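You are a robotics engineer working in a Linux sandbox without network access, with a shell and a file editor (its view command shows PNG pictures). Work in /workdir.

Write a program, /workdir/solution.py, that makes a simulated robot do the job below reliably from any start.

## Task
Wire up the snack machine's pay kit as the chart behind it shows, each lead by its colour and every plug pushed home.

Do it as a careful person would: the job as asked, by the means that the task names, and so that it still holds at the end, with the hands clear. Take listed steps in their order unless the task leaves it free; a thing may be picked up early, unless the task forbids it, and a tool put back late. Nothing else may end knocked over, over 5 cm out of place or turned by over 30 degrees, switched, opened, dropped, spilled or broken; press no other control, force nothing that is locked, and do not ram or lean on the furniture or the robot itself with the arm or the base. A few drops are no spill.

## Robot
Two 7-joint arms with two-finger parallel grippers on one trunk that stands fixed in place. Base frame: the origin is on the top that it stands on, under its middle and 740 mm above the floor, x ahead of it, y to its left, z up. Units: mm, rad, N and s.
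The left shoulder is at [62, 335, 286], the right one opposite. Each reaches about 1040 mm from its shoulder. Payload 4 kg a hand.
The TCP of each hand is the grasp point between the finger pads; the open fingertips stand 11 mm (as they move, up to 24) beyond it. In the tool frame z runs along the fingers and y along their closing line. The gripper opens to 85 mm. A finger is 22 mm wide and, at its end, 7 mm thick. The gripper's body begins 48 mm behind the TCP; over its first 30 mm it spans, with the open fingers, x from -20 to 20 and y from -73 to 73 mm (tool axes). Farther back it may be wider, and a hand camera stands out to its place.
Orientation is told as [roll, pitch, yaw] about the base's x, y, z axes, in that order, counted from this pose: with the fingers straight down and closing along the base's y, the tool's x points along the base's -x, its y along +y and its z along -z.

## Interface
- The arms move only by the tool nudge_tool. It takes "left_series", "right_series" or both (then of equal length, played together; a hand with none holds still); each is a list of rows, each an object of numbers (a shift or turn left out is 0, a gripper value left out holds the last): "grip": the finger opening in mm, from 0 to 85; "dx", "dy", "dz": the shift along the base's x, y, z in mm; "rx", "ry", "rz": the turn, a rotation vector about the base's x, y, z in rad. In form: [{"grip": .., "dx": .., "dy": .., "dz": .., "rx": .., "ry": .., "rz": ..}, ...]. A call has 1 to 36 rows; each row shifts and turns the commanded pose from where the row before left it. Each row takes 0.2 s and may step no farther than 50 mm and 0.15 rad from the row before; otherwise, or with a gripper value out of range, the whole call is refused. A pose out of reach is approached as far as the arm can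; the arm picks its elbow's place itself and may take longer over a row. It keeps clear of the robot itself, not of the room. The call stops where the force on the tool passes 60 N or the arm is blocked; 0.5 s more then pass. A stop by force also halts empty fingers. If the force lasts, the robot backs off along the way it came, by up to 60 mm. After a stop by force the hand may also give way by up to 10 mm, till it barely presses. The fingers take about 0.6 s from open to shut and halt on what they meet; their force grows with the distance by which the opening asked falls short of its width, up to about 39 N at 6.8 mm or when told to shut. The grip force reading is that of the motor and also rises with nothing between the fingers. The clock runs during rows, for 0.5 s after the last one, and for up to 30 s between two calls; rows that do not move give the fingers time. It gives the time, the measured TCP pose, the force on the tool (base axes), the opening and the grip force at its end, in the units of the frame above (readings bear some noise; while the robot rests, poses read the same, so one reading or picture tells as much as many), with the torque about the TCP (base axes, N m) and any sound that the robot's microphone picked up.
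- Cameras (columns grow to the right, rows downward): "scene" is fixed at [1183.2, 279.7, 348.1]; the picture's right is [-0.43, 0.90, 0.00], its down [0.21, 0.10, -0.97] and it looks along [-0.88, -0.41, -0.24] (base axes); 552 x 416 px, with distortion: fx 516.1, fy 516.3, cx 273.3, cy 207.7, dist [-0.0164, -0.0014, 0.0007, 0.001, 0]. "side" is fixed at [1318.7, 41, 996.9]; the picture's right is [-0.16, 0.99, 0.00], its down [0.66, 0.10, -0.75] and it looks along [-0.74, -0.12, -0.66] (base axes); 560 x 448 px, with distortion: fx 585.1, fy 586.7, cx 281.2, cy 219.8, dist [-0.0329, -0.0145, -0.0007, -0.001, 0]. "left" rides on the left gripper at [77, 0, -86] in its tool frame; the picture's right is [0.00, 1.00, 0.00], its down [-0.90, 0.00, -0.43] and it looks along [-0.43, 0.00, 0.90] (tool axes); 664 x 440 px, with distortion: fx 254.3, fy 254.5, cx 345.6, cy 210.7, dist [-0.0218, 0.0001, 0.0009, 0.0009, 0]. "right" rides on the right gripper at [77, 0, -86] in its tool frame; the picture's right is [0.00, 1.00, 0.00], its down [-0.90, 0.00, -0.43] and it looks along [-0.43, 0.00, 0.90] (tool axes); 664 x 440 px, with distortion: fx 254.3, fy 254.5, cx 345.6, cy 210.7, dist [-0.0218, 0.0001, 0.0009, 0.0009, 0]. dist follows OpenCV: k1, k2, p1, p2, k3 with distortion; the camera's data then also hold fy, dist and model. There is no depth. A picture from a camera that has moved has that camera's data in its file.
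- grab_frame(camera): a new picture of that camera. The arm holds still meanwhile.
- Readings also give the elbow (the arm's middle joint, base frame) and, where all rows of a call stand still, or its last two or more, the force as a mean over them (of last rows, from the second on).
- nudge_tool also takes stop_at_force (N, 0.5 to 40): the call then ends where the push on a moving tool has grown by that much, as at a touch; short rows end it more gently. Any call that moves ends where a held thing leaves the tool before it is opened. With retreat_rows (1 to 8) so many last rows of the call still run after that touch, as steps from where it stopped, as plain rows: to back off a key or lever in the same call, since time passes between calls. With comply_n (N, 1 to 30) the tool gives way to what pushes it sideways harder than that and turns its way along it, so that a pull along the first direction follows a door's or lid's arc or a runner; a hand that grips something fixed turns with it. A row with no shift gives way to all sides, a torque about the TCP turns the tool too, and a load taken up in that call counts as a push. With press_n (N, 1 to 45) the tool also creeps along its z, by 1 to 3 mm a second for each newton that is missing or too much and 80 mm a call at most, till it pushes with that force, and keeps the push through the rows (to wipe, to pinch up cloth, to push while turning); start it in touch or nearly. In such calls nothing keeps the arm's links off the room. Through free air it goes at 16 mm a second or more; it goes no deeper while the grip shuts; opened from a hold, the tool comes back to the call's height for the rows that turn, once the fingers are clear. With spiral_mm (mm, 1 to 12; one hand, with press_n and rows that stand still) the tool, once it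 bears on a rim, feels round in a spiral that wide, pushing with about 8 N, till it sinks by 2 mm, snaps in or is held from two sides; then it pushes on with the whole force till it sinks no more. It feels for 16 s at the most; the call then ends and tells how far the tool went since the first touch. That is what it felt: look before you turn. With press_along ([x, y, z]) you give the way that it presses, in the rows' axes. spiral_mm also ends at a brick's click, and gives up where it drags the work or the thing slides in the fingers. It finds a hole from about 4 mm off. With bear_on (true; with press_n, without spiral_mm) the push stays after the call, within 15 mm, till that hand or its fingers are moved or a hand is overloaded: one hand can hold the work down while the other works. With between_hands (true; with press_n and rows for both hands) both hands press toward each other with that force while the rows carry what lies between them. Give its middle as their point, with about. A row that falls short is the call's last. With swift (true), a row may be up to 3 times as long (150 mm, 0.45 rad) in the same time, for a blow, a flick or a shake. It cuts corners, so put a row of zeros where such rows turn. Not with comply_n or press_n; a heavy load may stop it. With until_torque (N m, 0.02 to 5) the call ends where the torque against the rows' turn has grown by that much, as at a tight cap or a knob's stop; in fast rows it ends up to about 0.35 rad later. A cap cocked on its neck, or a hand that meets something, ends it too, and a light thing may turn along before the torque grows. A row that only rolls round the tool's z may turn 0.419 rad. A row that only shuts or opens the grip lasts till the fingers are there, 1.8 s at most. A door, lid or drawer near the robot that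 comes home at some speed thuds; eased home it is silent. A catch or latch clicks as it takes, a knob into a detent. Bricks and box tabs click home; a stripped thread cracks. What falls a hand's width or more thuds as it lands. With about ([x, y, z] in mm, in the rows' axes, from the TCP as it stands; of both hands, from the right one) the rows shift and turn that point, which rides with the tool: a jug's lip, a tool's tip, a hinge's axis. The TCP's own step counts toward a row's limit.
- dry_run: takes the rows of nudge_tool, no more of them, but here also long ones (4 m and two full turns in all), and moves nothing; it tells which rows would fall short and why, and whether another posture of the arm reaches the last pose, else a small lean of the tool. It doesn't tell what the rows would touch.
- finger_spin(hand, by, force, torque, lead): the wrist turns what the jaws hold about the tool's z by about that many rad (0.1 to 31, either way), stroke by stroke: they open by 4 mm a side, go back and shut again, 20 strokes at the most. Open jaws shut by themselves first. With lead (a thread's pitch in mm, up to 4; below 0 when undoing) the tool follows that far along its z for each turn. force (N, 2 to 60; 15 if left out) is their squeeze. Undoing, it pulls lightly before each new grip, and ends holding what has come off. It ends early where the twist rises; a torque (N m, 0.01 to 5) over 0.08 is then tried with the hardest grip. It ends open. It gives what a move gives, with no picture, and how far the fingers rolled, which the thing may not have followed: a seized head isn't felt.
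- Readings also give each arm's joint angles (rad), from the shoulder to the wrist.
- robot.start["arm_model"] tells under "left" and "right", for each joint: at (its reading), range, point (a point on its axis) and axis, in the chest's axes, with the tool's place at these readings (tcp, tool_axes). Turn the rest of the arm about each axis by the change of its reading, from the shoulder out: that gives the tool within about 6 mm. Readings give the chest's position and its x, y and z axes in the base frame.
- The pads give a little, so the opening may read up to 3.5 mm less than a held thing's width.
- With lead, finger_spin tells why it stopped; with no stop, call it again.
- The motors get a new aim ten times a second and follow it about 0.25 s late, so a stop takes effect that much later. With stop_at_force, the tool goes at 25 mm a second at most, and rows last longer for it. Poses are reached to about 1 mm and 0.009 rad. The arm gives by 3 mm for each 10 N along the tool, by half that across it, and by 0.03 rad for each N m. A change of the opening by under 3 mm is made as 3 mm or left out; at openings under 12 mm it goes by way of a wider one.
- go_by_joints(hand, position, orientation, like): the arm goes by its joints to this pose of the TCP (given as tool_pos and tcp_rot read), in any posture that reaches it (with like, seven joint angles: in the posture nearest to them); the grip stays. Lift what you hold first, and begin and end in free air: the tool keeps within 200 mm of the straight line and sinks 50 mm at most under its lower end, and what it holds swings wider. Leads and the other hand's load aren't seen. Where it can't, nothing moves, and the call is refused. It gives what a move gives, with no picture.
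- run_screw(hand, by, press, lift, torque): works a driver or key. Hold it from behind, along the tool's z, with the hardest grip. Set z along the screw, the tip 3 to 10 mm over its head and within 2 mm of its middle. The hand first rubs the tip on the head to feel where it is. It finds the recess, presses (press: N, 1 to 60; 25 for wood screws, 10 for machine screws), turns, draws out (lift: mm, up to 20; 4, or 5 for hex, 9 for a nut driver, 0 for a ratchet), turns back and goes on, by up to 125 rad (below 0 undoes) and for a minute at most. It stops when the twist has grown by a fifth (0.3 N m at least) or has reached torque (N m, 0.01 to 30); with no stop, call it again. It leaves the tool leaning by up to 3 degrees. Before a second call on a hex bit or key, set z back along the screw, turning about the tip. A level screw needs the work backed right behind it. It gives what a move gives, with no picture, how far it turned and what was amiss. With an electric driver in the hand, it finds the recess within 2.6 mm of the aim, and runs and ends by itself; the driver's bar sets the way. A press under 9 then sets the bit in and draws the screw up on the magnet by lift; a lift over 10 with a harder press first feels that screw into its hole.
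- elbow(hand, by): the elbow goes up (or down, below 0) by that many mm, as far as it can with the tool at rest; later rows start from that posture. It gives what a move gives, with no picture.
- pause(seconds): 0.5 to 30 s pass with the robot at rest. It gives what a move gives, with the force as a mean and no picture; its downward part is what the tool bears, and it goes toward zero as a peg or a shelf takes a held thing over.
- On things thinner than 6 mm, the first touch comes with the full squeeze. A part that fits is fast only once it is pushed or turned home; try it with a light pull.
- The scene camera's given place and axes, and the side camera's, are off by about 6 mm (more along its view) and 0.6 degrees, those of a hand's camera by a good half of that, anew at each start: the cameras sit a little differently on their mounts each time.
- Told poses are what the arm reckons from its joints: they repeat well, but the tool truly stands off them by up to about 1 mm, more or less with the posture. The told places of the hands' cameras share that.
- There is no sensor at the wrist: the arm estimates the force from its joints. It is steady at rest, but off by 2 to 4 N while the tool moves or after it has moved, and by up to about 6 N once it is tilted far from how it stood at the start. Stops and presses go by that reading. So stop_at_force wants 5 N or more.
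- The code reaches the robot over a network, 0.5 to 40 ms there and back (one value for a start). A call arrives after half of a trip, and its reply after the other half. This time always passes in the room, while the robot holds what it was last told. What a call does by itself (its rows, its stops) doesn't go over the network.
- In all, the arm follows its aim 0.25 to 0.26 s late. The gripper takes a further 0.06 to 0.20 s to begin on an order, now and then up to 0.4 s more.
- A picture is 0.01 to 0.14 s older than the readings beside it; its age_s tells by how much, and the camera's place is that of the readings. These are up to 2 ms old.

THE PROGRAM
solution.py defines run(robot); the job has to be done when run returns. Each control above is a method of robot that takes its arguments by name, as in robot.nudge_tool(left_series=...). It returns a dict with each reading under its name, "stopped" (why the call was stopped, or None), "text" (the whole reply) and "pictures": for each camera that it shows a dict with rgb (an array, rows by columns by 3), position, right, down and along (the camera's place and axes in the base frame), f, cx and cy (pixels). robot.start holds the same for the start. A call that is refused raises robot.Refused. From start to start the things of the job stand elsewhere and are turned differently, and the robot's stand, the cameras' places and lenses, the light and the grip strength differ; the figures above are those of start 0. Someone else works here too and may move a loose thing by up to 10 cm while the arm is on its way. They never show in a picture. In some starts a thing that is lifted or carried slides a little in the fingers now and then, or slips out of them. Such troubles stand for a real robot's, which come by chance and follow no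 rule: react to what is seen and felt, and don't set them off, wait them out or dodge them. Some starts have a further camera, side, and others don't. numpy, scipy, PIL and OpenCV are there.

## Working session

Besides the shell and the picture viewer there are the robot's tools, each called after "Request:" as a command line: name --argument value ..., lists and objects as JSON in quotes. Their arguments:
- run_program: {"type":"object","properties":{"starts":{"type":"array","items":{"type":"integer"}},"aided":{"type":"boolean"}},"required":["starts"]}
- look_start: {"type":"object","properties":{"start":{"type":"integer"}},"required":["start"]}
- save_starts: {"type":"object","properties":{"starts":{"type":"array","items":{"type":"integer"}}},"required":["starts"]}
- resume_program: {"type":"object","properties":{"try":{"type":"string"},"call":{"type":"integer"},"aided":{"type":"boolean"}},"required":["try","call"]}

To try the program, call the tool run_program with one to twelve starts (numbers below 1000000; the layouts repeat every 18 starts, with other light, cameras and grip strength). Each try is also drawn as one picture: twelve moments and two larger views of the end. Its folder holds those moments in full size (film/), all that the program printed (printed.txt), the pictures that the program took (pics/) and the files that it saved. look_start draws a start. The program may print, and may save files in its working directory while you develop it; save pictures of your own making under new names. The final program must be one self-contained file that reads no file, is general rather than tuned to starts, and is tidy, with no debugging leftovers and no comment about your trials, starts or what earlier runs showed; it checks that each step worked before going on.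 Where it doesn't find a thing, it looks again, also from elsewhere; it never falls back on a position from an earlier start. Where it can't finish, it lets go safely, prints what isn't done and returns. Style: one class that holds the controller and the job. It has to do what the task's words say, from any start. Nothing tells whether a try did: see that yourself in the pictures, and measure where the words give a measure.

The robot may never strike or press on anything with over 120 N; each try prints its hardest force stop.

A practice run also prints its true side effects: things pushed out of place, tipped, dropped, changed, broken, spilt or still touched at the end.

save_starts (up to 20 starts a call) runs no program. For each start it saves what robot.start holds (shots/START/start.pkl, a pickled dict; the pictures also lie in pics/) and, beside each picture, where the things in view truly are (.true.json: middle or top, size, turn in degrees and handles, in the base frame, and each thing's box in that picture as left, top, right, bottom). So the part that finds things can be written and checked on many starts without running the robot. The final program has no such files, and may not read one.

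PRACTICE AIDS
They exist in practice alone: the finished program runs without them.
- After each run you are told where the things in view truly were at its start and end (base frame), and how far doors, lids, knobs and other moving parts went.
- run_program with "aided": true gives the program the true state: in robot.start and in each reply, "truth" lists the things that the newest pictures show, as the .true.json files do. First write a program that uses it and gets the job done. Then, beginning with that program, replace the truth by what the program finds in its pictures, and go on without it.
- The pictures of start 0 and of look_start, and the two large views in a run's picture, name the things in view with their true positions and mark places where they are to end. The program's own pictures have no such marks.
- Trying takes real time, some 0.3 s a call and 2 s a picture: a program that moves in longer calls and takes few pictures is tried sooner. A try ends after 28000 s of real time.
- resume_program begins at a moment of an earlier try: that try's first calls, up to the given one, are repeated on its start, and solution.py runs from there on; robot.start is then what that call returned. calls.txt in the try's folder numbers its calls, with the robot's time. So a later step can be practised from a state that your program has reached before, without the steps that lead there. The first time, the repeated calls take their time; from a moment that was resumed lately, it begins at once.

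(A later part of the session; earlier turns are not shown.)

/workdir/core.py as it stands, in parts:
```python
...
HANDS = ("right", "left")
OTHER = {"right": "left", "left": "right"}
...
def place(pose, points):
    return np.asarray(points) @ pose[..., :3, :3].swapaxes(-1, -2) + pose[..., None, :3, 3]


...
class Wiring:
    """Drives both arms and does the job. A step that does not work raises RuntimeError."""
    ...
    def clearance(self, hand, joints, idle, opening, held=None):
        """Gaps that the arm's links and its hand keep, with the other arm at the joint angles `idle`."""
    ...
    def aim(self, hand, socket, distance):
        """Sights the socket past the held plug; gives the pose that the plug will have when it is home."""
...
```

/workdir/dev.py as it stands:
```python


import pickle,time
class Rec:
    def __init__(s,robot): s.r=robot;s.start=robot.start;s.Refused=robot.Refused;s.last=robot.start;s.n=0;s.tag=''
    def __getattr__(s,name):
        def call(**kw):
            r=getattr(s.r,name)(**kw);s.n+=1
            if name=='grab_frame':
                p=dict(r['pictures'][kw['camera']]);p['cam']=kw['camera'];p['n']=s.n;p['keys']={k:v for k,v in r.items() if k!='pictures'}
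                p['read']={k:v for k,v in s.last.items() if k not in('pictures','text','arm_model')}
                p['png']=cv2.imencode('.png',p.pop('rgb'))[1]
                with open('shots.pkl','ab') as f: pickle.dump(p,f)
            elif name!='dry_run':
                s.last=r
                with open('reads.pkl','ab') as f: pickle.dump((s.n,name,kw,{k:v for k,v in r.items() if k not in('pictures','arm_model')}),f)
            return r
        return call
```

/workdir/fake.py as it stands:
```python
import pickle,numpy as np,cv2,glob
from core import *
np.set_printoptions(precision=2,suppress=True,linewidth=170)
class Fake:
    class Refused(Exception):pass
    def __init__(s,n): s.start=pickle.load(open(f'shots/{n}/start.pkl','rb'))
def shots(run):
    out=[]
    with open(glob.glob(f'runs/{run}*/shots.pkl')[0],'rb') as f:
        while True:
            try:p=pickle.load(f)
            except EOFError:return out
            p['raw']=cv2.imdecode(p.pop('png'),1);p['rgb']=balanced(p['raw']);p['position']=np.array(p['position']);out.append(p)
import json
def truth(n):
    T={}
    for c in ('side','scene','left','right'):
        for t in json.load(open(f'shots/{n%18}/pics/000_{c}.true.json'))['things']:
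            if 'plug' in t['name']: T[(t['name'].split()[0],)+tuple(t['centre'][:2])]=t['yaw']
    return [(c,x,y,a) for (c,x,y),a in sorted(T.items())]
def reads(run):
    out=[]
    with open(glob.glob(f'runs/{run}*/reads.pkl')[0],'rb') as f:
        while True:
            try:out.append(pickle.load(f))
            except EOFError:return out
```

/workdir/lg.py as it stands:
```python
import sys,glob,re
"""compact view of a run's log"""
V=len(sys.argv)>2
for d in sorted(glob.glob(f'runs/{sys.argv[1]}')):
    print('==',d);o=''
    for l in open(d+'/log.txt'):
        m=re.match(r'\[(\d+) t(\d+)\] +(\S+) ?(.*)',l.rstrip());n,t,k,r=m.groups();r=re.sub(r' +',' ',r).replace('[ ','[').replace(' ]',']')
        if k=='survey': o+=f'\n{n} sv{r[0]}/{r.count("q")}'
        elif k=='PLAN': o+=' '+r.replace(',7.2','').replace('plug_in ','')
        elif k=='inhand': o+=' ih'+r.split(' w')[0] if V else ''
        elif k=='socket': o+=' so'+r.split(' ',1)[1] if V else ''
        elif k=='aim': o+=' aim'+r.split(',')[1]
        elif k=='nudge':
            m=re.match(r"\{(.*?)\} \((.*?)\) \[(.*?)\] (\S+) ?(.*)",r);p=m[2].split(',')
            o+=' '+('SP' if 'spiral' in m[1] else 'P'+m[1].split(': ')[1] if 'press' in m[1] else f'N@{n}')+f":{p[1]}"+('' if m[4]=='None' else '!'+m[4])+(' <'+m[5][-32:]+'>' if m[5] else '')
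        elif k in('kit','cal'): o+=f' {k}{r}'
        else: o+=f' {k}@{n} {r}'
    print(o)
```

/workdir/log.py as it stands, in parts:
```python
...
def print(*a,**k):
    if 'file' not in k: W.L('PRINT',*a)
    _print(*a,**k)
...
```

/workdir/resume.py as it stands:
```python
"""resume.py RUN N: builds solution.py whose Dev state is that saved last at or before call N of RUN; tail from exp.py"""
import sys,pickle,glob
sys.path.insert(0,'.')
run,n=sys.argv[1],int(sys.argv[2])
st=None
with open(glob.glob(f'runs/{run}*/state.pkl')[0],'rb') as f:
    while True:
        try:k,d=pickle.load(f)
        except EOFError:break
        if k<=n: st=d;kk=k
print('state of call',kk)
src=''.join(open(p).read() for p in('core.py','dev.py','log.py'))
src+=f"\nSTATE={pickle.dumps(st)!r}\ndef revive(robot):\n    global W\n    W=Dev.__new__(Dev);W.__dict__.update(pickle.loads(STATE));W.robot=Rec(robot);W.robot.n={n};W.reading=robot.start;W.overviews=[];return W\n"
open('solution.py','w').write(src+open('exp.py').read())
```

View /workdir/runs/020_start1/film.png

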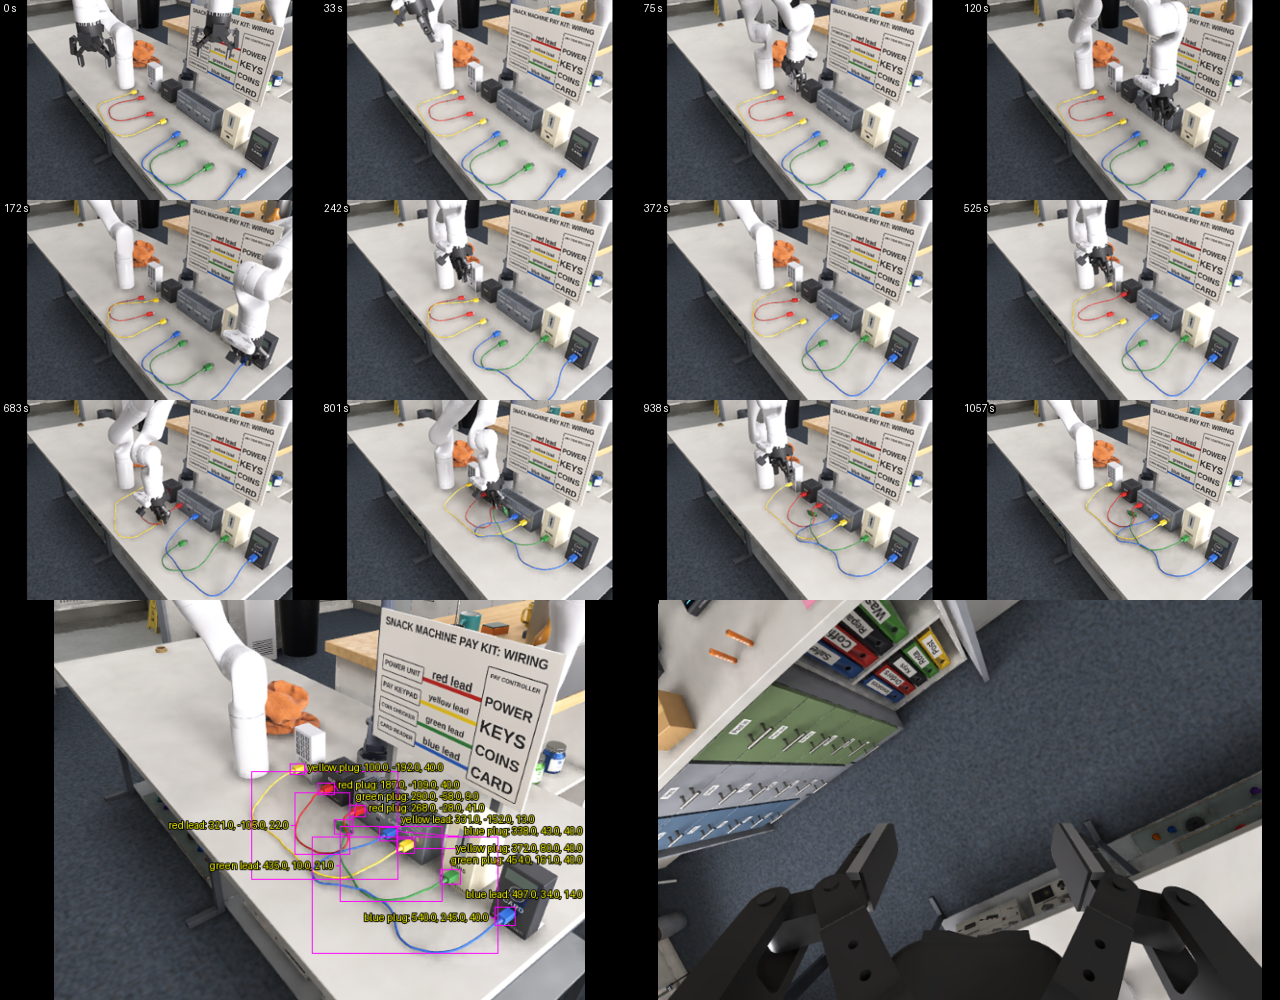

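```bash
cd /workdir && cat mont.py; cat > vs.py <<'EOF'
"""vs.py RUN n1 n2 ... : montage of the shots nearest at/after these calls (turned upright)"""
import sys
from fake import *
S=shots(sys.argv[1]);ims=[]
for n in map(int,sys.argv[2:]):
    p=next(p for p in S if p['n']>=n);im=p['raw'][...,::-1]
    if p['cam'] in HANDS: im=im[::-1,::-1]
    im=cv2.resize(np.ascontiguousarray(im),(664,440));cv2.putText(im,f"{p['n']} {p['cam']}",(5,20),0,.7,(255,0,255),2);ims.append(im)
while len(ims)%2: ims.append(ims[0]*0)
cv2.imwrite('v/s.png',np.vstack([np.hstack(ims[i:i+2]) for i in range(0,len(ims),2)]))
EOF
python3 -c "
from fake import *
print([p['n'] for p in shots('020_start1')])"; python3 vs.py 020_start1 320 323 333 364 392 418
```

```text
import pickle,cv2,numpy as np,sys
def mont(ims,cols):
    h=max(i.shape[0] for i in ims);w=max(i.shape[1] for i in ims)
    rows=(len(ims)+cols-1)//cols
    o=np.zeros((rows*h,cols*w,3),np.uint8)
    for k,i in enumerate(ims):
        o[(k//cols)*h:(k//cols)*h+i.shape[0],(k%cols)*w:(k%cols)*w+i.shape[1]]=i
    return o
if __name__=='__main__':
  for cam in ['scene','left','right','side']:
    for part in range(2):
        ims=[]
        for s in range(part*9,part*9+9):
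            d=pickle.load(open(f'shots/{s}/start.pkl','rb'))
            im=d['pictures'][cam]['rgb'][:,:,::-1].copy()
            cv2.putText(im,str(s),(5,25),0,0.9,(0,255,255),2)
            ims.append(im)
        cv2.imwrite(f'v/m_{cam}{part}.png',mont(ims,3))
[10, 11, 14, 20, 26, 30, 32, 38, 40, 46, 49]Traceback (most recent call last):
  File "/workdir/vs.py", line 6, in <module>
    p=next(p for p in S if p['n']>=n);im=p['raw'][...,::-1]
StopIteration
```

View /workdir/v/s.png

```text
The path /workdir/v/s.png does not exist. Please provide a valid path.
```

```bash
cd /workdir && sed -i "s#glob.glob(f'runs/{run}\*/shots.pkl')\[0\]#min(glob.glob(f'runs/{run}*/shots.pkl'),key=len)#; s#glob.glob(f'runs/{run}\*/reads.pkl')\[0\]#min(glob.glob(f'runs/{run}*/reads.pkl'),key=len)#" fake.py && sed -i "s#glob.glob(f'runs/{run}\*/state.pkl')\[0\]#min(glob.glob(f'runs/{run}*/state.pkl'),key=len)#" resume.py && python3 vs.py 020_start1 320 323 333 364 392 418
```

```text
(no output)
```

View /workdir/v/s.png

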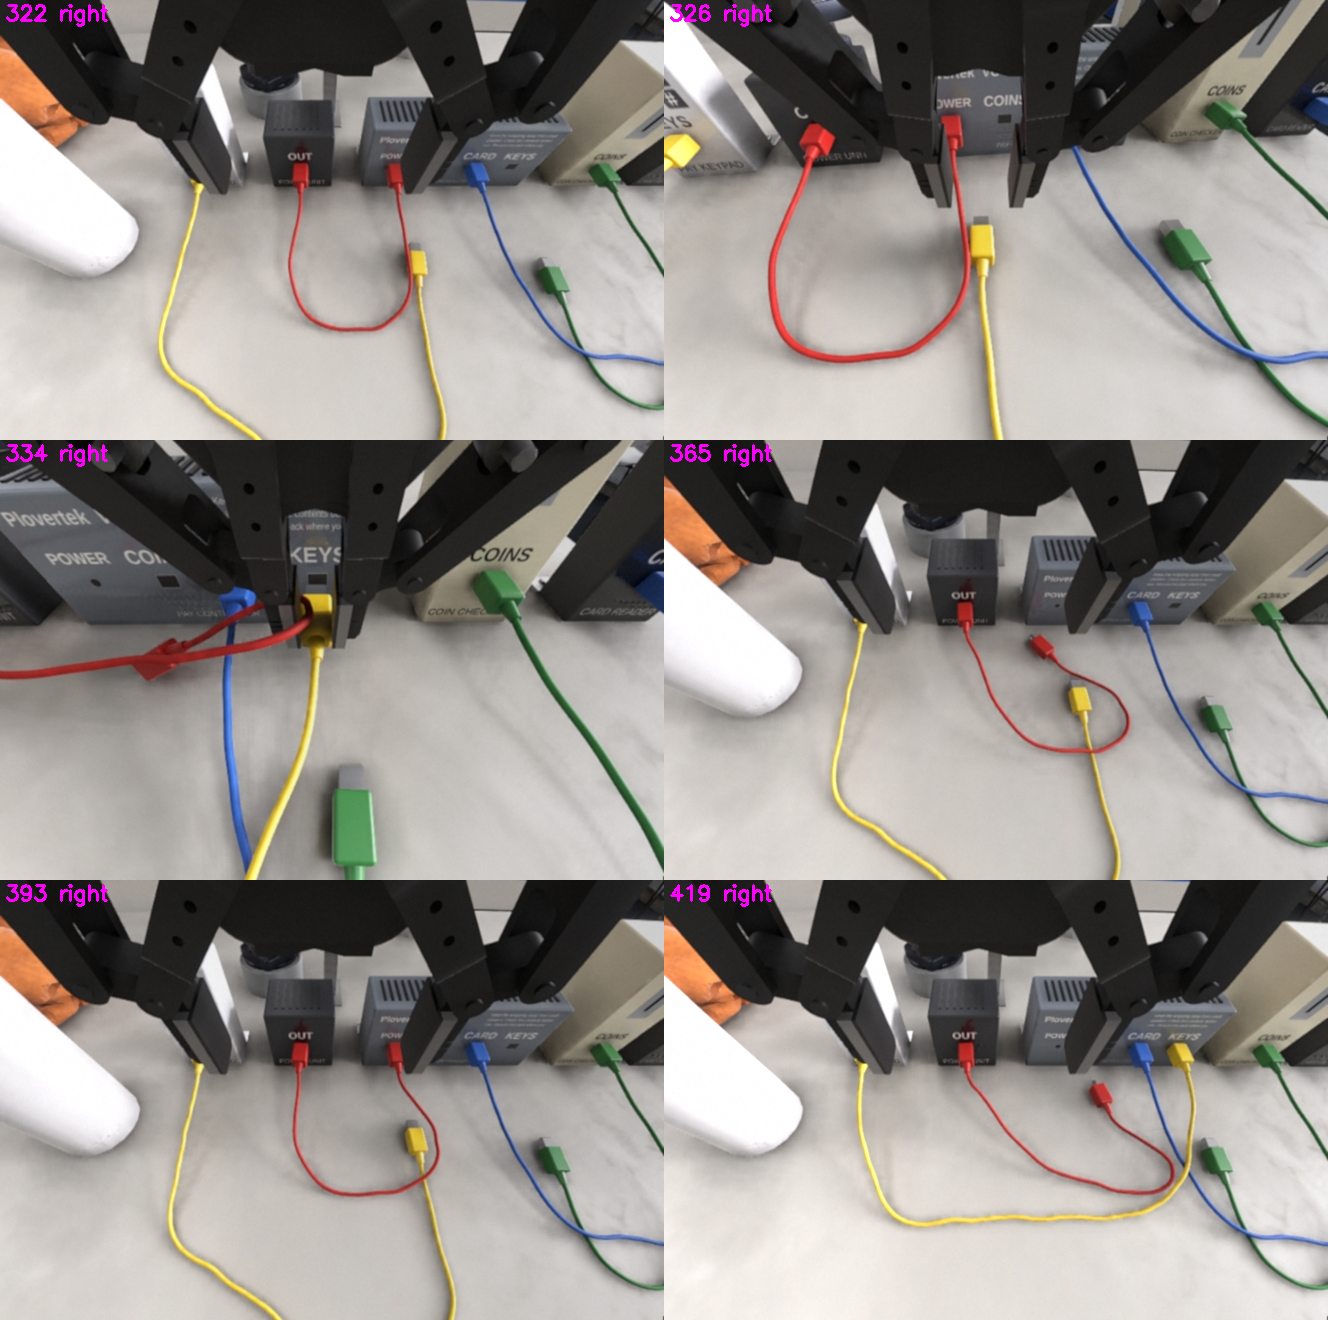

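```bash
cd /workdir && python3 vs.py 020_start9 274 291 317 319 327 366 && cp v/s.png v/s1.png; python3 lg.py 020_start8 | cut -c1-330;  python3 lg.py 020_start6 | cut -c1-250; python3 lg.py 020_start5 v | grep Setback
```

```text
== runs/020_start8
 kit[452.98 183.39 44.54] kit[447.98 175.5 46.81] calleft [1.43 -2.26 -6.2] calright [1.16 -3.67 -0.82] kit[454.55 175.48 45.31]
51 sv3/8 yellow (-330.7,-189.8,26) -> -310 right [13. 0. 8. 4.5] m36 0.3s aim-13.4 P10:-16.5 P16:-11.5!snap
84 sv3/7 blue (277.8,-93.4,-16) -> 310 relocate left [-10 0 4 3] m27 spot(120.0,-65.0,-0) 2.5s
105 sv1/7 red (-265.9,-159.0,36) -> -190 right [13. 0. 8. 4.5] m37 0.2s aim-14.1 P10:-17.0 P16:-11.9!snap
128 sv1/6 green (153.4,-105.2,19) -> 190 relocate left [-10 0 4 3] m42 spot(60.0,-48.0,-0) 3.0s
151 sv1/6 blue (114.2,-56.9,16) -> 310 left [3. 0. 8. 6.] m-4 0.1s travel@162 left off 0.009 gap 17 aim-14.0 P10:-20.0 LEANT@167 went since the first touch: [-1.4, 2.3, 2.4] the left upper arm leant on something, up to 24 N chest position: [-0.3, 0.1, 285.8] chest axes: [[1.0, 0.0, -0.0001], [0.0, 1.0, 0.0], [0.0001, 0.0, 1.0]] 
184 sv2/5 green (108.9,-76.4,84) -> 190 left [13. 0. 4. 4.5] m-3 0.1s travel@199 left off 0.006 gap 15 aim-13.0 P10:-17.6 P16:-15.6 P22:-11.4!snap
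222 sv2/4 red (-151.2,-78.1,39) -> -75 right [13. 0. 8. 4.5] m39 0.3s aim-14.3 P10:-17.6 P16:-12.9!snap
248 sv2/3 yellow (-79.9,-63.5,31) -> 75 left [5. 0. 6. 5.8] m17 0.2s GO@261 None pop, pop aim-13.8 P10:-17.9 P16:-16.3 P22:-12.5!snap
283 sv2/4 green (41.8,-149.8,-80) -> -25 right [10. 0. 8. 5.] m36 0.3s N@288:-151.4 <): the force on the tool changed> PRINT@288 Setback: the right arm met something: stopped in row 3 (right hand): the force on the tool changed by as much as was asked; the commanded pose now lies on the row's line, as far along as the tool got. 
310 sv6/4 green (37.3,-152.4,73) -> -25 right [3. 0. 8. 6.] m15 0.2s N@316:-152.5 <): the force on the tool changed> PRINT@316 Setback: the right arm met something: stopped in row 3 (right hand): the force on the tool changed by as much as was asked; the commanded pose now lies on the row's line, as far along as the tool got. RE
338 sv6/3 blue (12.8,-26.6,-18) -> 25 right [13. 0. 8. 4.5] m35 0.2s aim-14.1 P10:-17.1 P16:-12.1!snap
370 sv3/3 green (50.1,-149.3,-135) -> -25 relocate left [10 0 4 3] m44 spot(-30.0,-65.0,-0) 11.2s PRINT@378 Setback: the fingers closed to 19.6 mm, not on what they were meant to. RECOVER@378  N@379:-142.0!pop seated@403 0.04/0.5 0.09/1.1 0.95/-2.1 0.18/0.5 0.15/-0.2 0.98/-0.1 0.92/-0.8 0.82/-1.0
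408 sv2/4 red (-75.8,-94.6,11) -> -190 right [13. 0. 8. 4.5] m37 0.3s aim-13.2 P10:-16.7 P16:-12.2!snap
435 sv2/3 red (-0.3,-42.3,21) -> -75 pull right None m-39 at(-51.8,-158.8,24.5,126)[-48.61 -50.37 0.] 8.5s
449 sv1/3 red (-27.2,-154.6,-54) -> -75 right [13. 0. 8. 4.5] m37 0.3s PRINT@457 Setback: the fingers closed to 22.4 mm, not on what they were meant to. RECOVER@457 
462 sv1/3 red (-24.4,-156.2,-56) -> -75 pull left None m-29 at(-163.0,-242.4,24.5,171)[-13.95 68.6 0.] 4.3s travel@472 left off 0.091 gap 7
491 sv1/3 yellow (81.6,-65.2,-52) -> 75 left [5. 0. 6. 5.8] m19 0.3s aim-13.1 P10:-17.7 P16:-16.0 P22:-11.8!snap
527 sv2/2 red (-8.0,-136.9,-47) -> -75 right [13. 0. 4. 4.5] m31 0.3s aim-15.3 P10:-17.7 P16:-13.0!snap
555 sv2/1 green (46.0,-143.0,42) -> -25 right [3. 0. 8. 6.] m14 0.2s aim-13.7 P10:-17.0 P16:-12.3!snap seated@588 0.96/-1.4 0.90/-1.0 0.95/-2.0 0.94/-0.3 0.95/-0.9 0.97/-0.4 0.91/-1.2 0.83/-0.9 PRINT@589 All eight plugs are home.
== runs/020_start6
 kit[450.45 182.97 44.74] kit[445.86 169.95 45.49] calleft [-3.89 -4.77 8.73] calright [-2.93 -1.77 -0.63] kit[453.07 177.02 44.89]
56 sv3/8 yellow (-291.0,-209.2,12) -> -310 right [13. 0. 8. 4.5] m34 0.3s aim-14.3 P10:-19.8 P16:-18.0 P22:-13.1!snap
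90 sv3/7 blue (298.6,-43.6,21) -> 310 pull left None m-276 at(315.0,-86.2,26.5,-67)[-50.79 -48.17 0.] 3.2s
114 sv3/7 blue (248.7,-90.8,30) -> 310 pull left None m-245 at(267.9,-125.8,26.8,-57)[-42.61 -55.53 0.] 3.4s
139 sv3/7 blue (211.1,-143.8,35) -> 310 pull right None m-257 at(258.1,-216.6,25.3,167)[-27.47 -64.39 0.] 1.5s
159 sv2/7 red (-214.4,-195.0,25) -> -190 right [13. 0. 8. 4.5] m37 0.2s aim-14.6 P10:-19.9 P16:-17.4 P22:-13.3!snap
188 sv2/6 red (-83.1,-132.4,-12) -> -75 right [13. 0. 8. 4.5] m38 0.2s aim-13.9 P10:-19.2 P16:-16.8 P22:-12.5!snap
219 sv2/5 blue (39.8,-141.4,21) -> 25 right [3. 0. 8. 6.] m21 0.2s aim-12.6 P10:-18.5 SP:-16.4 <): it sank and bears again, or i> P16:-11.8!snap
248 sv2/4 yellow (-18.0,-143.1,-2) -> 75 right [16. 0. 4. 3.8] m14 0.2s aim-13.2 P10:-18.0 P16:-16.4 P22:-12.2!snap
278 sv2/3 green (117.0,-123.1,-0) -> -25 relocate left [-10 0 4 3] m43 spot(-30.0,-65.0,0) 4.6s GO@292 None pop seated@320 0.89/-0.3 0.94/-0.3 0.92/-0.2 0.90/1.1 0.27/1.7 0.07/-2.8 0.18/-2.5 0.08/6.1
325 sv2/4 green (188.6,-134.5,-35) -> 190 relocate left [-10 0 4 3] m1 spot(30.0,-65.0,0) 3.3s
354 sv2/4 green (31.1,-63.8,1) -> 190 left [10. 0. 8. 5.] m-6 0.2s aim-15.0 P10:-18.9 P16:-18.3 P22:-17.5 P24:-13.1!snap
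387 sv2/3 green (-22.5,-64.8,15) -> -25 right [13. 0. 8. 4.5] m39 0.2s aim-12.3 P10:-20.0 SP:-16.1 <): it sank and bears again, or i> P16:-16.0 P22:-11.2!snap
417 sv2/2 blue (-47.1,-44.9,-83) -> 25 pull right None m-65 at(-148.2,-151.5,24.5,72)[14.03 -68.58 0.] 7.7s
435 sv2/2 blue (-51.1,-70.8,9) -> 25 right [16. 0. 4. 3.8] m33 0.2s aim-9.9 P10:-14.9 P16:-14.8 P22:-14.6 P24:-14.8 P24:-14.2 P28:-8.0!snap
469 sv2/1 blue (221.3,-183.5,-54) -> 310 relocate right [50 0 4 3] m-0 spot(30.0,-65.0,0) 2.6s
485 sv1/1 blue (32.0,-61.8,8) -> 310 left [3. 0. 8. 6.] m-4 0.2s travel@497 left off 0.009 gap 16 aim-15.1 P10:-22.4 SP:-18.4 <: it sank and bears again, or is> P16:-17.9 P22:-13.5!snap seated@526 0.91/0.1 0.84/-0.8 0.93/1.4 0.90/0.7 0.90/0.6 0.96/0.
62 sv3/8 blue (254.0,-37.6,-2) -> 310 left [3. 0. 8. 6.] m-4 0.1s travel@72 left off 0.004 gap 18 ih[0.41 0.87 0.11] q0.75 so[1.57 0.11] q0.89 aim-14.9 P10:-20.5 LEANT@79 0, 1.0]] hardest press of base, trunk or arm so far: 65 N stops so far: 1 stopped in row 7 (left hand): the arm was blocked (upper arm on something outside); the commanded pose is now the measured one SP:-17.8 <: the arm was blocked (upper arm> LEANT@80 er arm leant on something, up to 5 N chest position: [0.1, -0.1, 285.8] chest axes: [[1.0, 0.0, 0.0], [0.0, 1.0, 0.0], [0.0, 0.0, 1.0]] hardest press of base, trunk or arm so far: 65 N stops so far: 1 P16:-17.4 P22:-17.2 P24:-16.4 P24:-13.1 P28:-7.0 P28:-3.0 P34:-2.3 PRINT@91 Setback: the blue plug did not go home. RECOVER@91  N@95:-37.2 <): the force on the tool changed>
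```

View /workdir/v/s1.png

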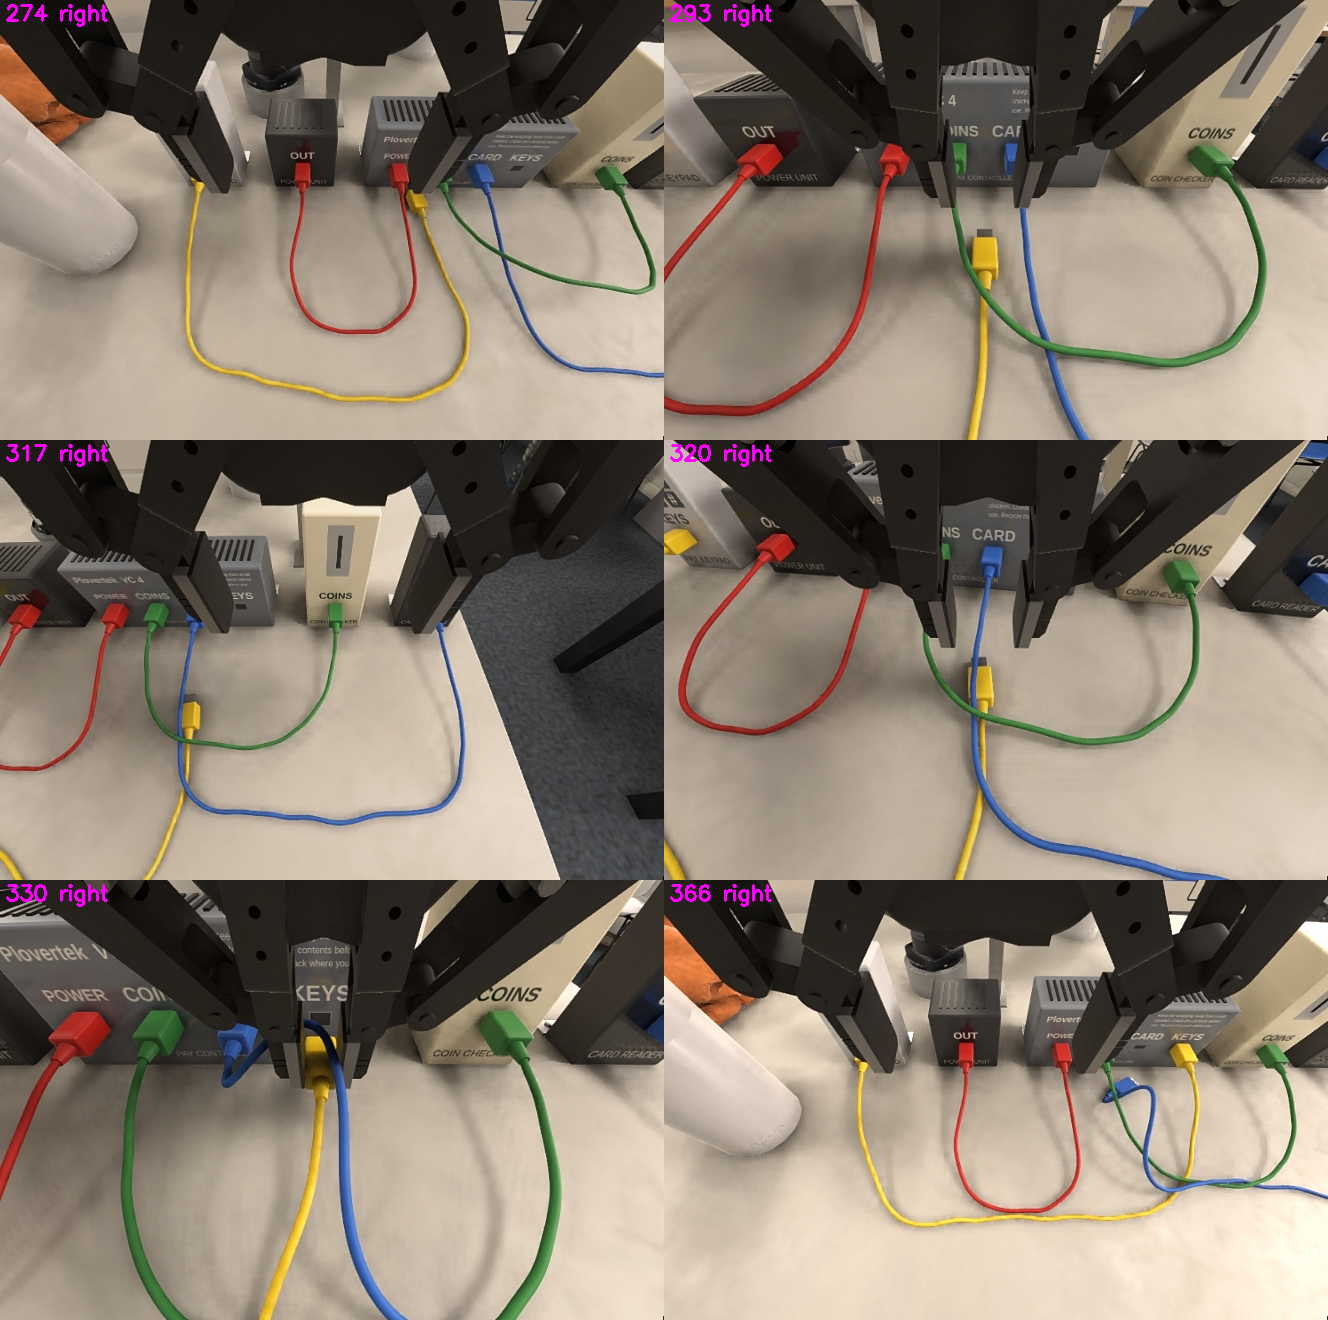

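```bash
cd /workdir
cat > gaps.py <<'EOF'
from fake import *
import sys
def load(run):
    s=int(run.split('start')[1]);w=Wiring(Fake(s%18))
    with open(f'runs/{run}/state.pkl','rb') as f: n,st=pickle.load(f)
    w.__dict__.update(st);return w
if __name__=='__main__':
  run=sys.argv[1];w=load(run);a,b=map(int,sys.argv[2:4])
  for n,name,kw,r in reads(run):
    if a<=n<=b:
        h=kw.get('hand') or ('left' if 'left_series' in kw else 'right')
        q=np.array(r[h+'_joint angles']);g=w.clearance(h,q[None],np.array(r[OTHER[h]+'_joint angles']),20)
        p=place(np.linalg.inv(w.kit),[r[h+'_tool_pos']])[0]
        print(n,name[:5],h[0],kw.get('press_n',''),'SP'*('spiral_mm' in kw),r['time'],p.round(1),q.round(3),f'{g[0][0]:.0f}','LEANT'*('leant' in r['text']))
EOF
python3 gaps.py 020_start5 70 92; python3 gaps.py 020_start8 160 174;  python3 gaps.py 020_start1 168 181
```

```text
70 nudge l   158.0 [251.9 -46.9  30.5] [-0.06  1.01 -0.19  1.17  0.23  1.03  0.66] 24 
71 nudge l   159.3 [251.9 -47.1  90.3] [-0.06  0.93 -0.21  1.12  0.22  1.15  0.68] 48 
72 go_by l   160.7 [294.  -64.9  93.6] [-0.09  1.04 -0.26  0.88  0.27  1.29  0.67] 18 
73 nudge l   161.8 [309.4 -47.1  63.2] [-0.13  1.07 -0.25  0.92  0.27  1.22  0.69] 12 
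75 nudge l   162.8 [311.9 -40.1  62.9] [-0.14  1.06 -0.25  0.93  0.27  1.21  0.7 ] 13 
76 nudge l   163.7 [310.8 -39.8  62.9] [-0.14  1.06 -0.25  0.94  0.27  1.21  0.69] 13 
77 nudge l   164.6 [310.9 -39.8  64. ] [-0.14  1.06 -0.25  0.94  0.27  1.21  0.7 ] 13 
78 nudge l 10  167.1 [310.7 -30.2  63.1] [-0.14  1.05 -0.24  0.96  0.28  1.2   0.7 ] 14 
79 nudge l 10 SP 174.8 [314.2 -28.5  67.1] [-0.13  1.11 -0.23  0.81  0.26  1.36  0.69] 0 LEANT
80 nudge l 16  177.3 [311.1 -27.   68.8] [-0.15  1.04 -0.24  0.96  0.27  1.22  0.71] 15 LEANT
81 nudge l 22  179.8 [310.7 -26.8  69. ] [-0.14  1.03 -0.24  0.98  0.28  1.2   0.7 ] 17 
82 nudge l 24  182.3 [311.3 -27.2  68.8] [-0.12  1.07 -0.22  0.89  0.28  1.29  0.69] 12 
83 nudge l 24  184.8 [311.5 -21.6  73.1] [-0.18  1.   -0.26  1.03  0.26  1.16  0.72] 17 
84 nudge l 28  187.3 [312.4 -16.6  75.2] [-0.16  1.02 -0.23  0.98  0.26  1.22  0.68] 17 
85 nudge l 28  189.8 [310.8 -13.   76.6] [-0.15  1.01 -0.24  1.    0.29  1.21  0.73] 21 
86 nudge l 34  192.3 [311.1 -12.3  77.1] [-0.16  1.01 -0.23  0.99  0.28  1.23  0.72] 19 
87 nudge l   193.2 [311.8 -13.   77.3] [-0.15  1.03 -0.23  0.95  0.28  1.27  0.71] 16 
88 nudge l   194.2 [312.1 -13.5  77.2] [-0.14  1.04 -0.23  0.94  0.28  1.28  0.71] 16 
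89 nudge l   195.1 [313.2 -14.9  68.2] [-0.15  1.05 -0.23  0.94  0.28  1.26  0.71] 12 
90 nudge l   196.0 [313.3 -15.1  68.1] [-0.14  1.05 -0.22  0.93  0.28  1.27  0.71] 13 
91 nudge l   197.1 [312.2 -45.6  62.5] [-0.12  1.07 -0.24  0.9   0.26  1.23  0.69] 10 
92 nudge l   198.0 [312.3 -45.3  78.3] [-0.12  1.06 -0.24  0.89  0.26  1.26  0.7 ] 16 
160 nudge l   284.1 [119.1 -64.7  31.1] [ 0.05  0.91 -0.32  1.44  0.34  0.91  0.04] 38 
161 nudge l   285.4 [119.4 -65.2  90.6] [ 0.04  0.82 -0.34  1.4   0.31  1.03  0.07] 64 
162 go_by l   288.2 [310.8 -50.9  84.5] [-0.09  1.05 -0.16  0.86  0.18  1.27  0.73] 17 
163 nudge l   289.1 [309.4 -46.9  64. ] [-0.09  1.07 -0.15  0.88  0.19  1.24  0.73] 9 
165 nudge l   290.1 [309.2 -38.8  63.7] [-0.1   1.05 -0.16  0.93  0.19  1.2   0.73] 15 
166 nudge l 10  292.6 [309.2 -29.4  62.6] [-0.1   1.05 -0.14  0.95  0.2   1.21  0.73] 16 
167 nudge l 10 SP 309.3 [309.8 -26.8  65.5] [-0.1   1.06 -0.14  0.9   0.19  1.26  0.73] 12 LEANT
168 nudge l 16  311.8 [309.3 -26.3  65.5] [-0.1   1.04 -0.14  0.94  0.2   1.22  0.73] 17 
169 nudge l 22  314.4 [309.  -25.4  66.1] [-0.11  1.03 -0.15  0.97  0.2   1.2   0.74] 17 
170 nudge l 24  316.9 [309.3 -22.4  65.3] [-0.07  1.06 -0.12  0.91  0.21  1.28  0.72] 11 
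171 nudge l   317.8 [309.9 -22.9  64.5] [-0.07  1.09 -0.11  0.86  0.22  1.32  0.71] 2 LEANT
172 nudge l   318.7 [310.  -23.   64.6] [-0.07  1.09 -0.11  0.86  0.21  1.32  0.71] 2 LEANT
173 nudge l   320.2 [310.  -23.   64.5] [-0.07  1.09 -0.11  0.86  0.22  1.32  0.71] 2 LEANT
174 nudge l   321.5 [313.3 -20.6 123.2] [-0.06  1.04 -0.11  0.76  0.21  1.48  0.73] 15 LEANT
168 nudge l   295.9 [-213.1  -55.3   30.6] [ 1.37  0.82  0.13  1.59 -0.14  0.79  0.02] 21 
169 nudge l   297.2 [-213.2  -55.1   91.1] [ 1.37  0.72  0.13  1.56 -0.12  0.93 -0.  ] 35 
170 go_by l   299.9 [-310.   -51.3   84.7] [ 1.39  0.82 -0.07  1.36  0.02  1.01 -0.66] 15 
171 nudge l   300.8 [-310.   -47.2   63.2] [ 1.41  0.85 -0.06  1.39  0.02  0.95 -0.68] 10 
173 nudge l   301.9 [-309.5  -41.6   64. ] [ 1.41  0.83 -0.07  1.42  0.03  0.93 -0.68] 14 
174 nudge l   302.8 [-309.8  -42.1   62.4] [ 1.4   0.84 -0.07  1.41  0.02  0.94 -0.67] 11 
175 nudge l   303.7 [-309.8  -41.8   63.4] [ 1.41  0.84 -0.06  1.41  0.02  0.94 -0.68] 12 
176 nudge l 10  306.3 [-308.8  -31.3   62.4] [ 1.4   0.83 -0.08  1.43  0.01  0.94 -0.68] 13 
177 nudge l 16  308.8 [-309.3  -30.1   62.4] [ 1.4   0.83 -0.08  1.44  0.01  0.93 -0.67] 14 
178 nudge l 22  311.3 [-309.2  -25.3   63.1] [ 1.41  0.82 -0.07  1.45  0.02  0.93 -0.69] 15 
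179 nudge l   312.3 [-309.6  -26.3   62.3] [ 1.4   0.84 -0.08  1.42  0.01  0.96 -0.67] 11 
180 nudge l   313.2 [-309.7  -26.5   62. ] [ 1.4   0.84 -0.08  1.41  0.01  0.98 -0.67] 10 
181 nudge l   314.4 [-310.5  -25.6   62. ] [ 1.4   0.84 -0.08  1.4   0.01  0.98 -0.67] 9 
```

```bash
cd /workdir && cat > zs.py <<'EOF'
import sys,glob,re,numpy as np
num=lambda s:[float(x) for x in re.findall(r'-?\d+\.?\d*',s)]
for d in sorted(sum((glob.glob(f'runs/{a}*') for a in sys.argv[1:]),[])):
    P=[]
    for l in open(d+'/log.txt'):
        k=l.split()[2];r=l.split(k,1)[1]
        if k=='PLAN': P=[];pl=r.split();hand=pl[5][0];tilt=num(r.split('[')[1])[0] if '[' in r else 0
        elif k=='inhand': ih=num(r)
        elif k=='aim': aim=num(r)
        elif k=='nudge' and 'press' in r:
            v=num(r.split('}')[1]);P.append((v,'spiral' in r))
            if 'snap' in r:
                a,b=P[0][0],v
                print(d[5:].replace('_start','/'),pl[0][0],f"{aim[0]:4.0f}{hand}t{tilt:<2.0f} ih y{ih[1]:5.1f} p{ih[2]:5.2f} | d{a[1]-aim[1]:5.1f} | x{b[0]-aim[0]:5.1f} Fx{b[4]:3.0f} z{b[2]-aim[2]:5.1f} Fz{b[6]:3.0f} n{len(P)}",'SP'*any(p[1] for p in P))
EOF
python3 zs.py 019 020
```

```text
019/0 y -310lt3  ih y -0.2 p 0.06 | d -3.9 | x  0.7 Fx -2 z -0.4 Fz -0 n2 
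019/0 b  310lt13 ih y  0.0 p 0.02 | d -4.0 | x  0.1 Fx  1 z  0.0 Fz -3 n2 
019/0 r -190lt3  ih y  1.0 p 0.04 | d -4.4 | x -0.1 Fx -1 z -0.4 Fz -4 n2 
019/0 g  190rt16 ih y -0.1 p 0.04 | d -3.0 | x  0.5 Fx -3 z -0.8 Fz  3 n2 
019/0 r  -74rt13 ih y  1.5 p 0.03 | d -2.5 | x  0.2 Fx -3 z -0.8 Fz  1 n2 
019/0 y   76rt13 ih y  0.8 p 0.02 | d -3.0 | x  0.0 Fx -3 z -0.3 Fz  1 n2 
019/0 b   26rt13 ih y  0.3 p 0.03 | d -3.8 | x  0.6 Fx -4 z -0.6 Fz  1 n2 
019/0 g  -25rt13 ih y  0.0 p 0.03 | d -3.6 | x  0.8 Fx -3 z -0.7 Fz  1 n2 
019/7 y -308rt13 ih y -0.8 p 0.05 | d -4.2 | x  0.2 Fx -4 z -0.8 Fz -0 n3 
019/7 b  311lt3  ih y -0.8 p 0.04 | d -4.2 | x  0.1 Fx  3 z -0.4 Fz -6 n3 
019/7 r -188rt13 ih y -0.1 p 0.04 | d -4.3 | x  0.0 Fx -3 z -0.8 Fz -2 n3 
019/7 g  191lt10 ih y -0.8 p-0.00 | d -4.0 | x -0.2 Fx  2 z -0.3 Fz -4 n2 
019/7 r  -73rt13 ih y  1.3 p 0.03 | d -5.4 | x  0.4 Fx -3 z -0.2 Fz  0 n3 
019/7 y   76rt16 ih y  0.3 p 0.04 | d -2.1 | x  0.9 Fx -2 z -0.5 Fz -1 n2 
019/7 g  -24rt5  ih y  0.2 p-0.02 | d -3.3 | x  0.4 Fx -2 z -0.6 Fz -1 n3 
019/7 b   26rt10 ih y  1.0 p 0.06 | d -4.5 | x  0.4 Fx -5 z -0.7 Fz  0 n3 
020/1 b  310lt13 ih y  0.0 p 0.05 | d -5.3 | x  0.2 Fx  4 z  0.0 Fz -4 n3 
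020/1 g  190rt20 ih y  1.1 p 0.02 | d -3.8 | x  0.7 Fx -3 z -0.7 Fz  1 n2 
020/1 b   25rt13 ih y  1.0 p 0.14 | d -3.9 | x  0.6 Fx -3 z -0.2 Fz  3 n3 
020/1 y -310lt3  ih y  0.1 p 0.03 | d -5.1 | x  0.5 Fx -3 z  0.0 Fz -5 n3 
020/1 r -189lt3  ih y  0.4 p 0.10 | d -5.3 | x  0.1 Fx -1 z  0.0 Fz -4 n3 
020/1 r  -75rt13 ih y  0.6 p 0.09 | d -4.8 | x  0.5 Fx -2 z -0.9 Fz  2 n3 
020/1 r  -75rt13 ih y -0.7 p 0.08 | d -5.1 | x  0.3 Fx -4 z -0.7 Fz  2 n2 
020/1 y   75rt13 ih y -0.3 p 0.04 | d -4.8 | x  0.7 Fx -6 z -0.6 Fz  4 n3 
020/1 g  -25rt13 ih y  0.2 p 0.07 | d -5.1 | x  0.5 Fx -3 z -0.3 Fz  2 n3 
020/1 r  -74rt13 ih y  1.1 p-0.09 | d-11.5 | x -0.3 Fx  1 z -0.5 Fz  0 n5 SP
020/2 y -312lt3  ih y -0.0 p 0.11 | d -4.7 | x  0.5 Fx -2 z -0.5 Fz -4 n3 
020/2 b  308lt3  ih y  0.1 p 0.09 | d -4.5 | x  0.0 Fx  4 z -0.2 Fz -4 n3 
020/2 r -192lt3  ih y -0.7 p 0.08 | d -4.7 | x  0.1 Fx -1 z -0.1 Fz -4 n2 
020/2 g  189rt20 ih y  0.2 p 0.04 | d -3.6 | x  0.4 Fx -5 z -0.4 Fz  3 n2 
020/2 b   24rt13 ih y  1.2 p 0.10 | d -3.0 | x  0.2 Fx -4 z -1.0 Fz  1 n2 
020/2 r  -76rt13 ih y  0.4 p 0.04 | d -4.5 | x  0.0 Fx -6 z -0.2 Fz  2 n2 
020/2 y   74rt13 ih y -0.1 p 0.04 | d -4.8 | x -0.1 Fx -3 z -0.8 Fz  2 n2 
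020/2 g  -26rt13 ih y  0.4 p 0.03 | d -4.0 | x  0.2 Fx -5 z -0.3 Fz  1 n2 
020/3 y -312lt3  ih y  0.1 p 0.07 | d -4.7 | x  0.1 Fx -3 z -0.5 Fz -6 n3 
020/3 b  308lt7  ih y  0.1 p 0.02 | d -4.4 | x -0.3 Fx  2 z -0.4 Fz -6 n3 
020/3 r -192rt13 ih y  0.3 p 0.03 | d -3.7 | x -0.2 Fx -1 z -0.5 Fz  2 n2 
020/3 g  188rt20 ih y  2.5 p 0.05 | d -2.9 | x -0.3 Fx -3 z -0.9 Fz  0 n3 
020/3 r  -77rt7  ih y -0.4 p 0.10 | d -4.2 | x -0.1 Fx  2 z -0.6 Fz  0 n2 
020/3 y   73rt13 ih y  0.8 p 0.01 | d -3.9 | x -0.2 Fx -5 z -0.4 Fz  2 n3 
020/3 g  -27rt13 ih y  0.5 p 0.02 | d -3.8 | x  0.3 Fx -2 z -0.8 Fz -0 n2 
020/3 b   23rt13 ih y  1.1 p 0.01 | d -2.8 | x  0.2 Fx -2 z -0.4 Fz  2 n2 
020/5 b  311lt3  ih y  0.6 p 0.07 | d -5.8 | x  0.3 Fx  8 z -0.6 Fz -4 n4 SP
020/5 r -190rt13 ih y -0.2 p 0.03 | d -5.1 | x  0.5 Fx -4 z -0.9 Fz  4 n3 
020/5 y -310rt13 ih y -0.6 p 0.01 | d -5.3 | x  0.1 Fx -2 z -0.8 Fz  4 n3 
020/5 g  191lt13 ih y  0.1 p 0.01 | d -4.1 | x -0.1 Fx  3 z -0.1 Fz -5 n3 
020/5 r  -75rt13 ih y -0.3 p 0.04 | d -6.1 | x  0.4 Fx -3 z  0.2 Fz  3 n4 SP
020/5 y   75rt16 ih y  1.1 p 0.04 | d -4.3 | x  0.6 Fx -1 z -0.8 Fz  1 n3 
020/5 b   25rt13 ih y  0.5 p-0.02 | d -5.0 | x  0.5 Fx -4 z -0.6 Fz  4 n3 
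020/5 g  -25rt3  ih y  0.0 p 0.03 | d -4.8 | x  0.3 Fx  0 z -0.5 Fz  3 n3 
020/6 y -311rt13 ih y  0.5 p 0.06 | d -5.5 | x  0.5 Fx -1 z -0.9 Fz  1 n3 
020/6 r -191rt13 ih y  1.3 p 0.03 | d -5.3 | x  0.6 Fx -5 z -0.8 Fz  2 n3 
020/6 r  -76rt13 ih y  0.3 p 0.01 | d -5.3 | x  0.5 Fx -4 z -0.5 Fz  1 n3 
020/6 b   24rt3  ih y  0.3 p 0.06 | d -5.9 | x  0.4 Fx -4 z -0.8 Fz  0 n3 SP
020/6 y   74rt16 ih y -0.1 p 0.05 | d -4.8 | x  0.3 Fx -4 z -0.6 Fz  1 n3 
020/6 g  188lt10 ih y  0.7 p 0.02 | d -3.9 | x  0.7 Fx  3 z -0.9 Fz -4 n4 
020/6 g  -26rt13 ih y -1.2 p 0.04 | d -7.7 | x  0.2 Fx -4 z -0.3 Fz  4 n4 SP
020/6 b   24rt16 ih y -3.4 p 0.07 | d -5.0 | x  1.2 Fx -4 z -0.7 Fz  2 n6 
020/6 b  308lt3  ih y  1.2 p 0.05 | d -7.3 | x  0.3 Fx  5 z  0.9 Fz -6 n4 SP
020/8 y -311rt13 ih y  1.0 p 0.04 | d -3.1 | x  0.0 Fx -0 z -0.5 Fz  2 n2 
020/8 r -191rt13 ih y  1.3 p 0.06 | d -2.9 | x  0.1 Fx -2 z -0.6 Fz  1 n2 
020/8 b  309lt3  ih y  0.4 p 0.11 | d -6.0 | x  0.1 Fx  4 z  2.4 Fz -4 n5 SP
020/8 g  189lt13 ih y -0.5 p 0.00 | d -4.6 | x -0.1 Fx  5 z -0.4 Fz -5 n3 
020/8 r  -76rt13 ih y  0.9 p 0.02 | d -3.3 | x  0.1 Fx -0 z -0.8 Fz  1 n2 
020/8 y   74lt5  ih y  1.1 p 0.05 | d -4.1 | x  0.0 Fx  4 z -0.3 Fz -7 n3 
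020/8 b   24rt13 ih y -0.5 p 0.03 | d -3.0 | x  0.0 Fx -3 z -0.5 Fz  2 n2 
020/8 r -191rt13 ih y  0.6 p 0.04 | d -3.5 | x  0.6 Fx -4 z -0.4 Fz  2 n2 
020/8 y   74lt5  ih y  0.4 p 0.04 | d -4.6 | x -0.1 Fx  2 z -0.3 Fz -5 n3 
020/8 r  -76rt13 ih y  1.9 p 0.02 | d -2.4 | x  0.2 Fx -3 z -1.4 Fz  2 n2 
020/8 g  -26rt3  ih y  0.4 p 0.04 | d -3.3 | x  0.4 Fx -3 z -0.2 Fz  3 n2 
020/9 y -310lt3  ih y  0.8 p 0.08 | d -5.2 | x  0.3 Fx -0 z -0.4 Fz -8 n3 
020/9 b  310lt3  ih y  0.4 p 0.09 | d -5.7 | x  0.0 Fx  0 z  2.2 Fz -7 n4 SP
020/9 r -190rt7  ih y  0.0 p 0.10 | d -4.7 | x -0.1 Fx  6 z -0.7 Fz  1 n3 
020/9 g  190rt20 ih y  0.3 p 0.01 | d -3.7 | x  0.3 Fx -3 z -0.6 Fz  1 n3 
020/9 r  -75rt13 ih y  0.2 p 0.03 | d -4.4 | x -0.2 Fx -0 z -0.7 Fz  2 n2 
020/9 g  -25rt13 ih y -0.2 p-0.00 | d -3.9 | x  0.2 Fx -1 z -0.3 Fz  1 n3 
020/9 b   25rt13 ih y  0.6 p 0.04 | d -4.7 | x  0.1 Fx -2 z -0.6 Fz  2 n3 
020/9 y   75rt13 ih y  1.6 p 0.09 | d -5.4 | x  0.0 Fx  1 z -0.2 Fz  2 n3 
```

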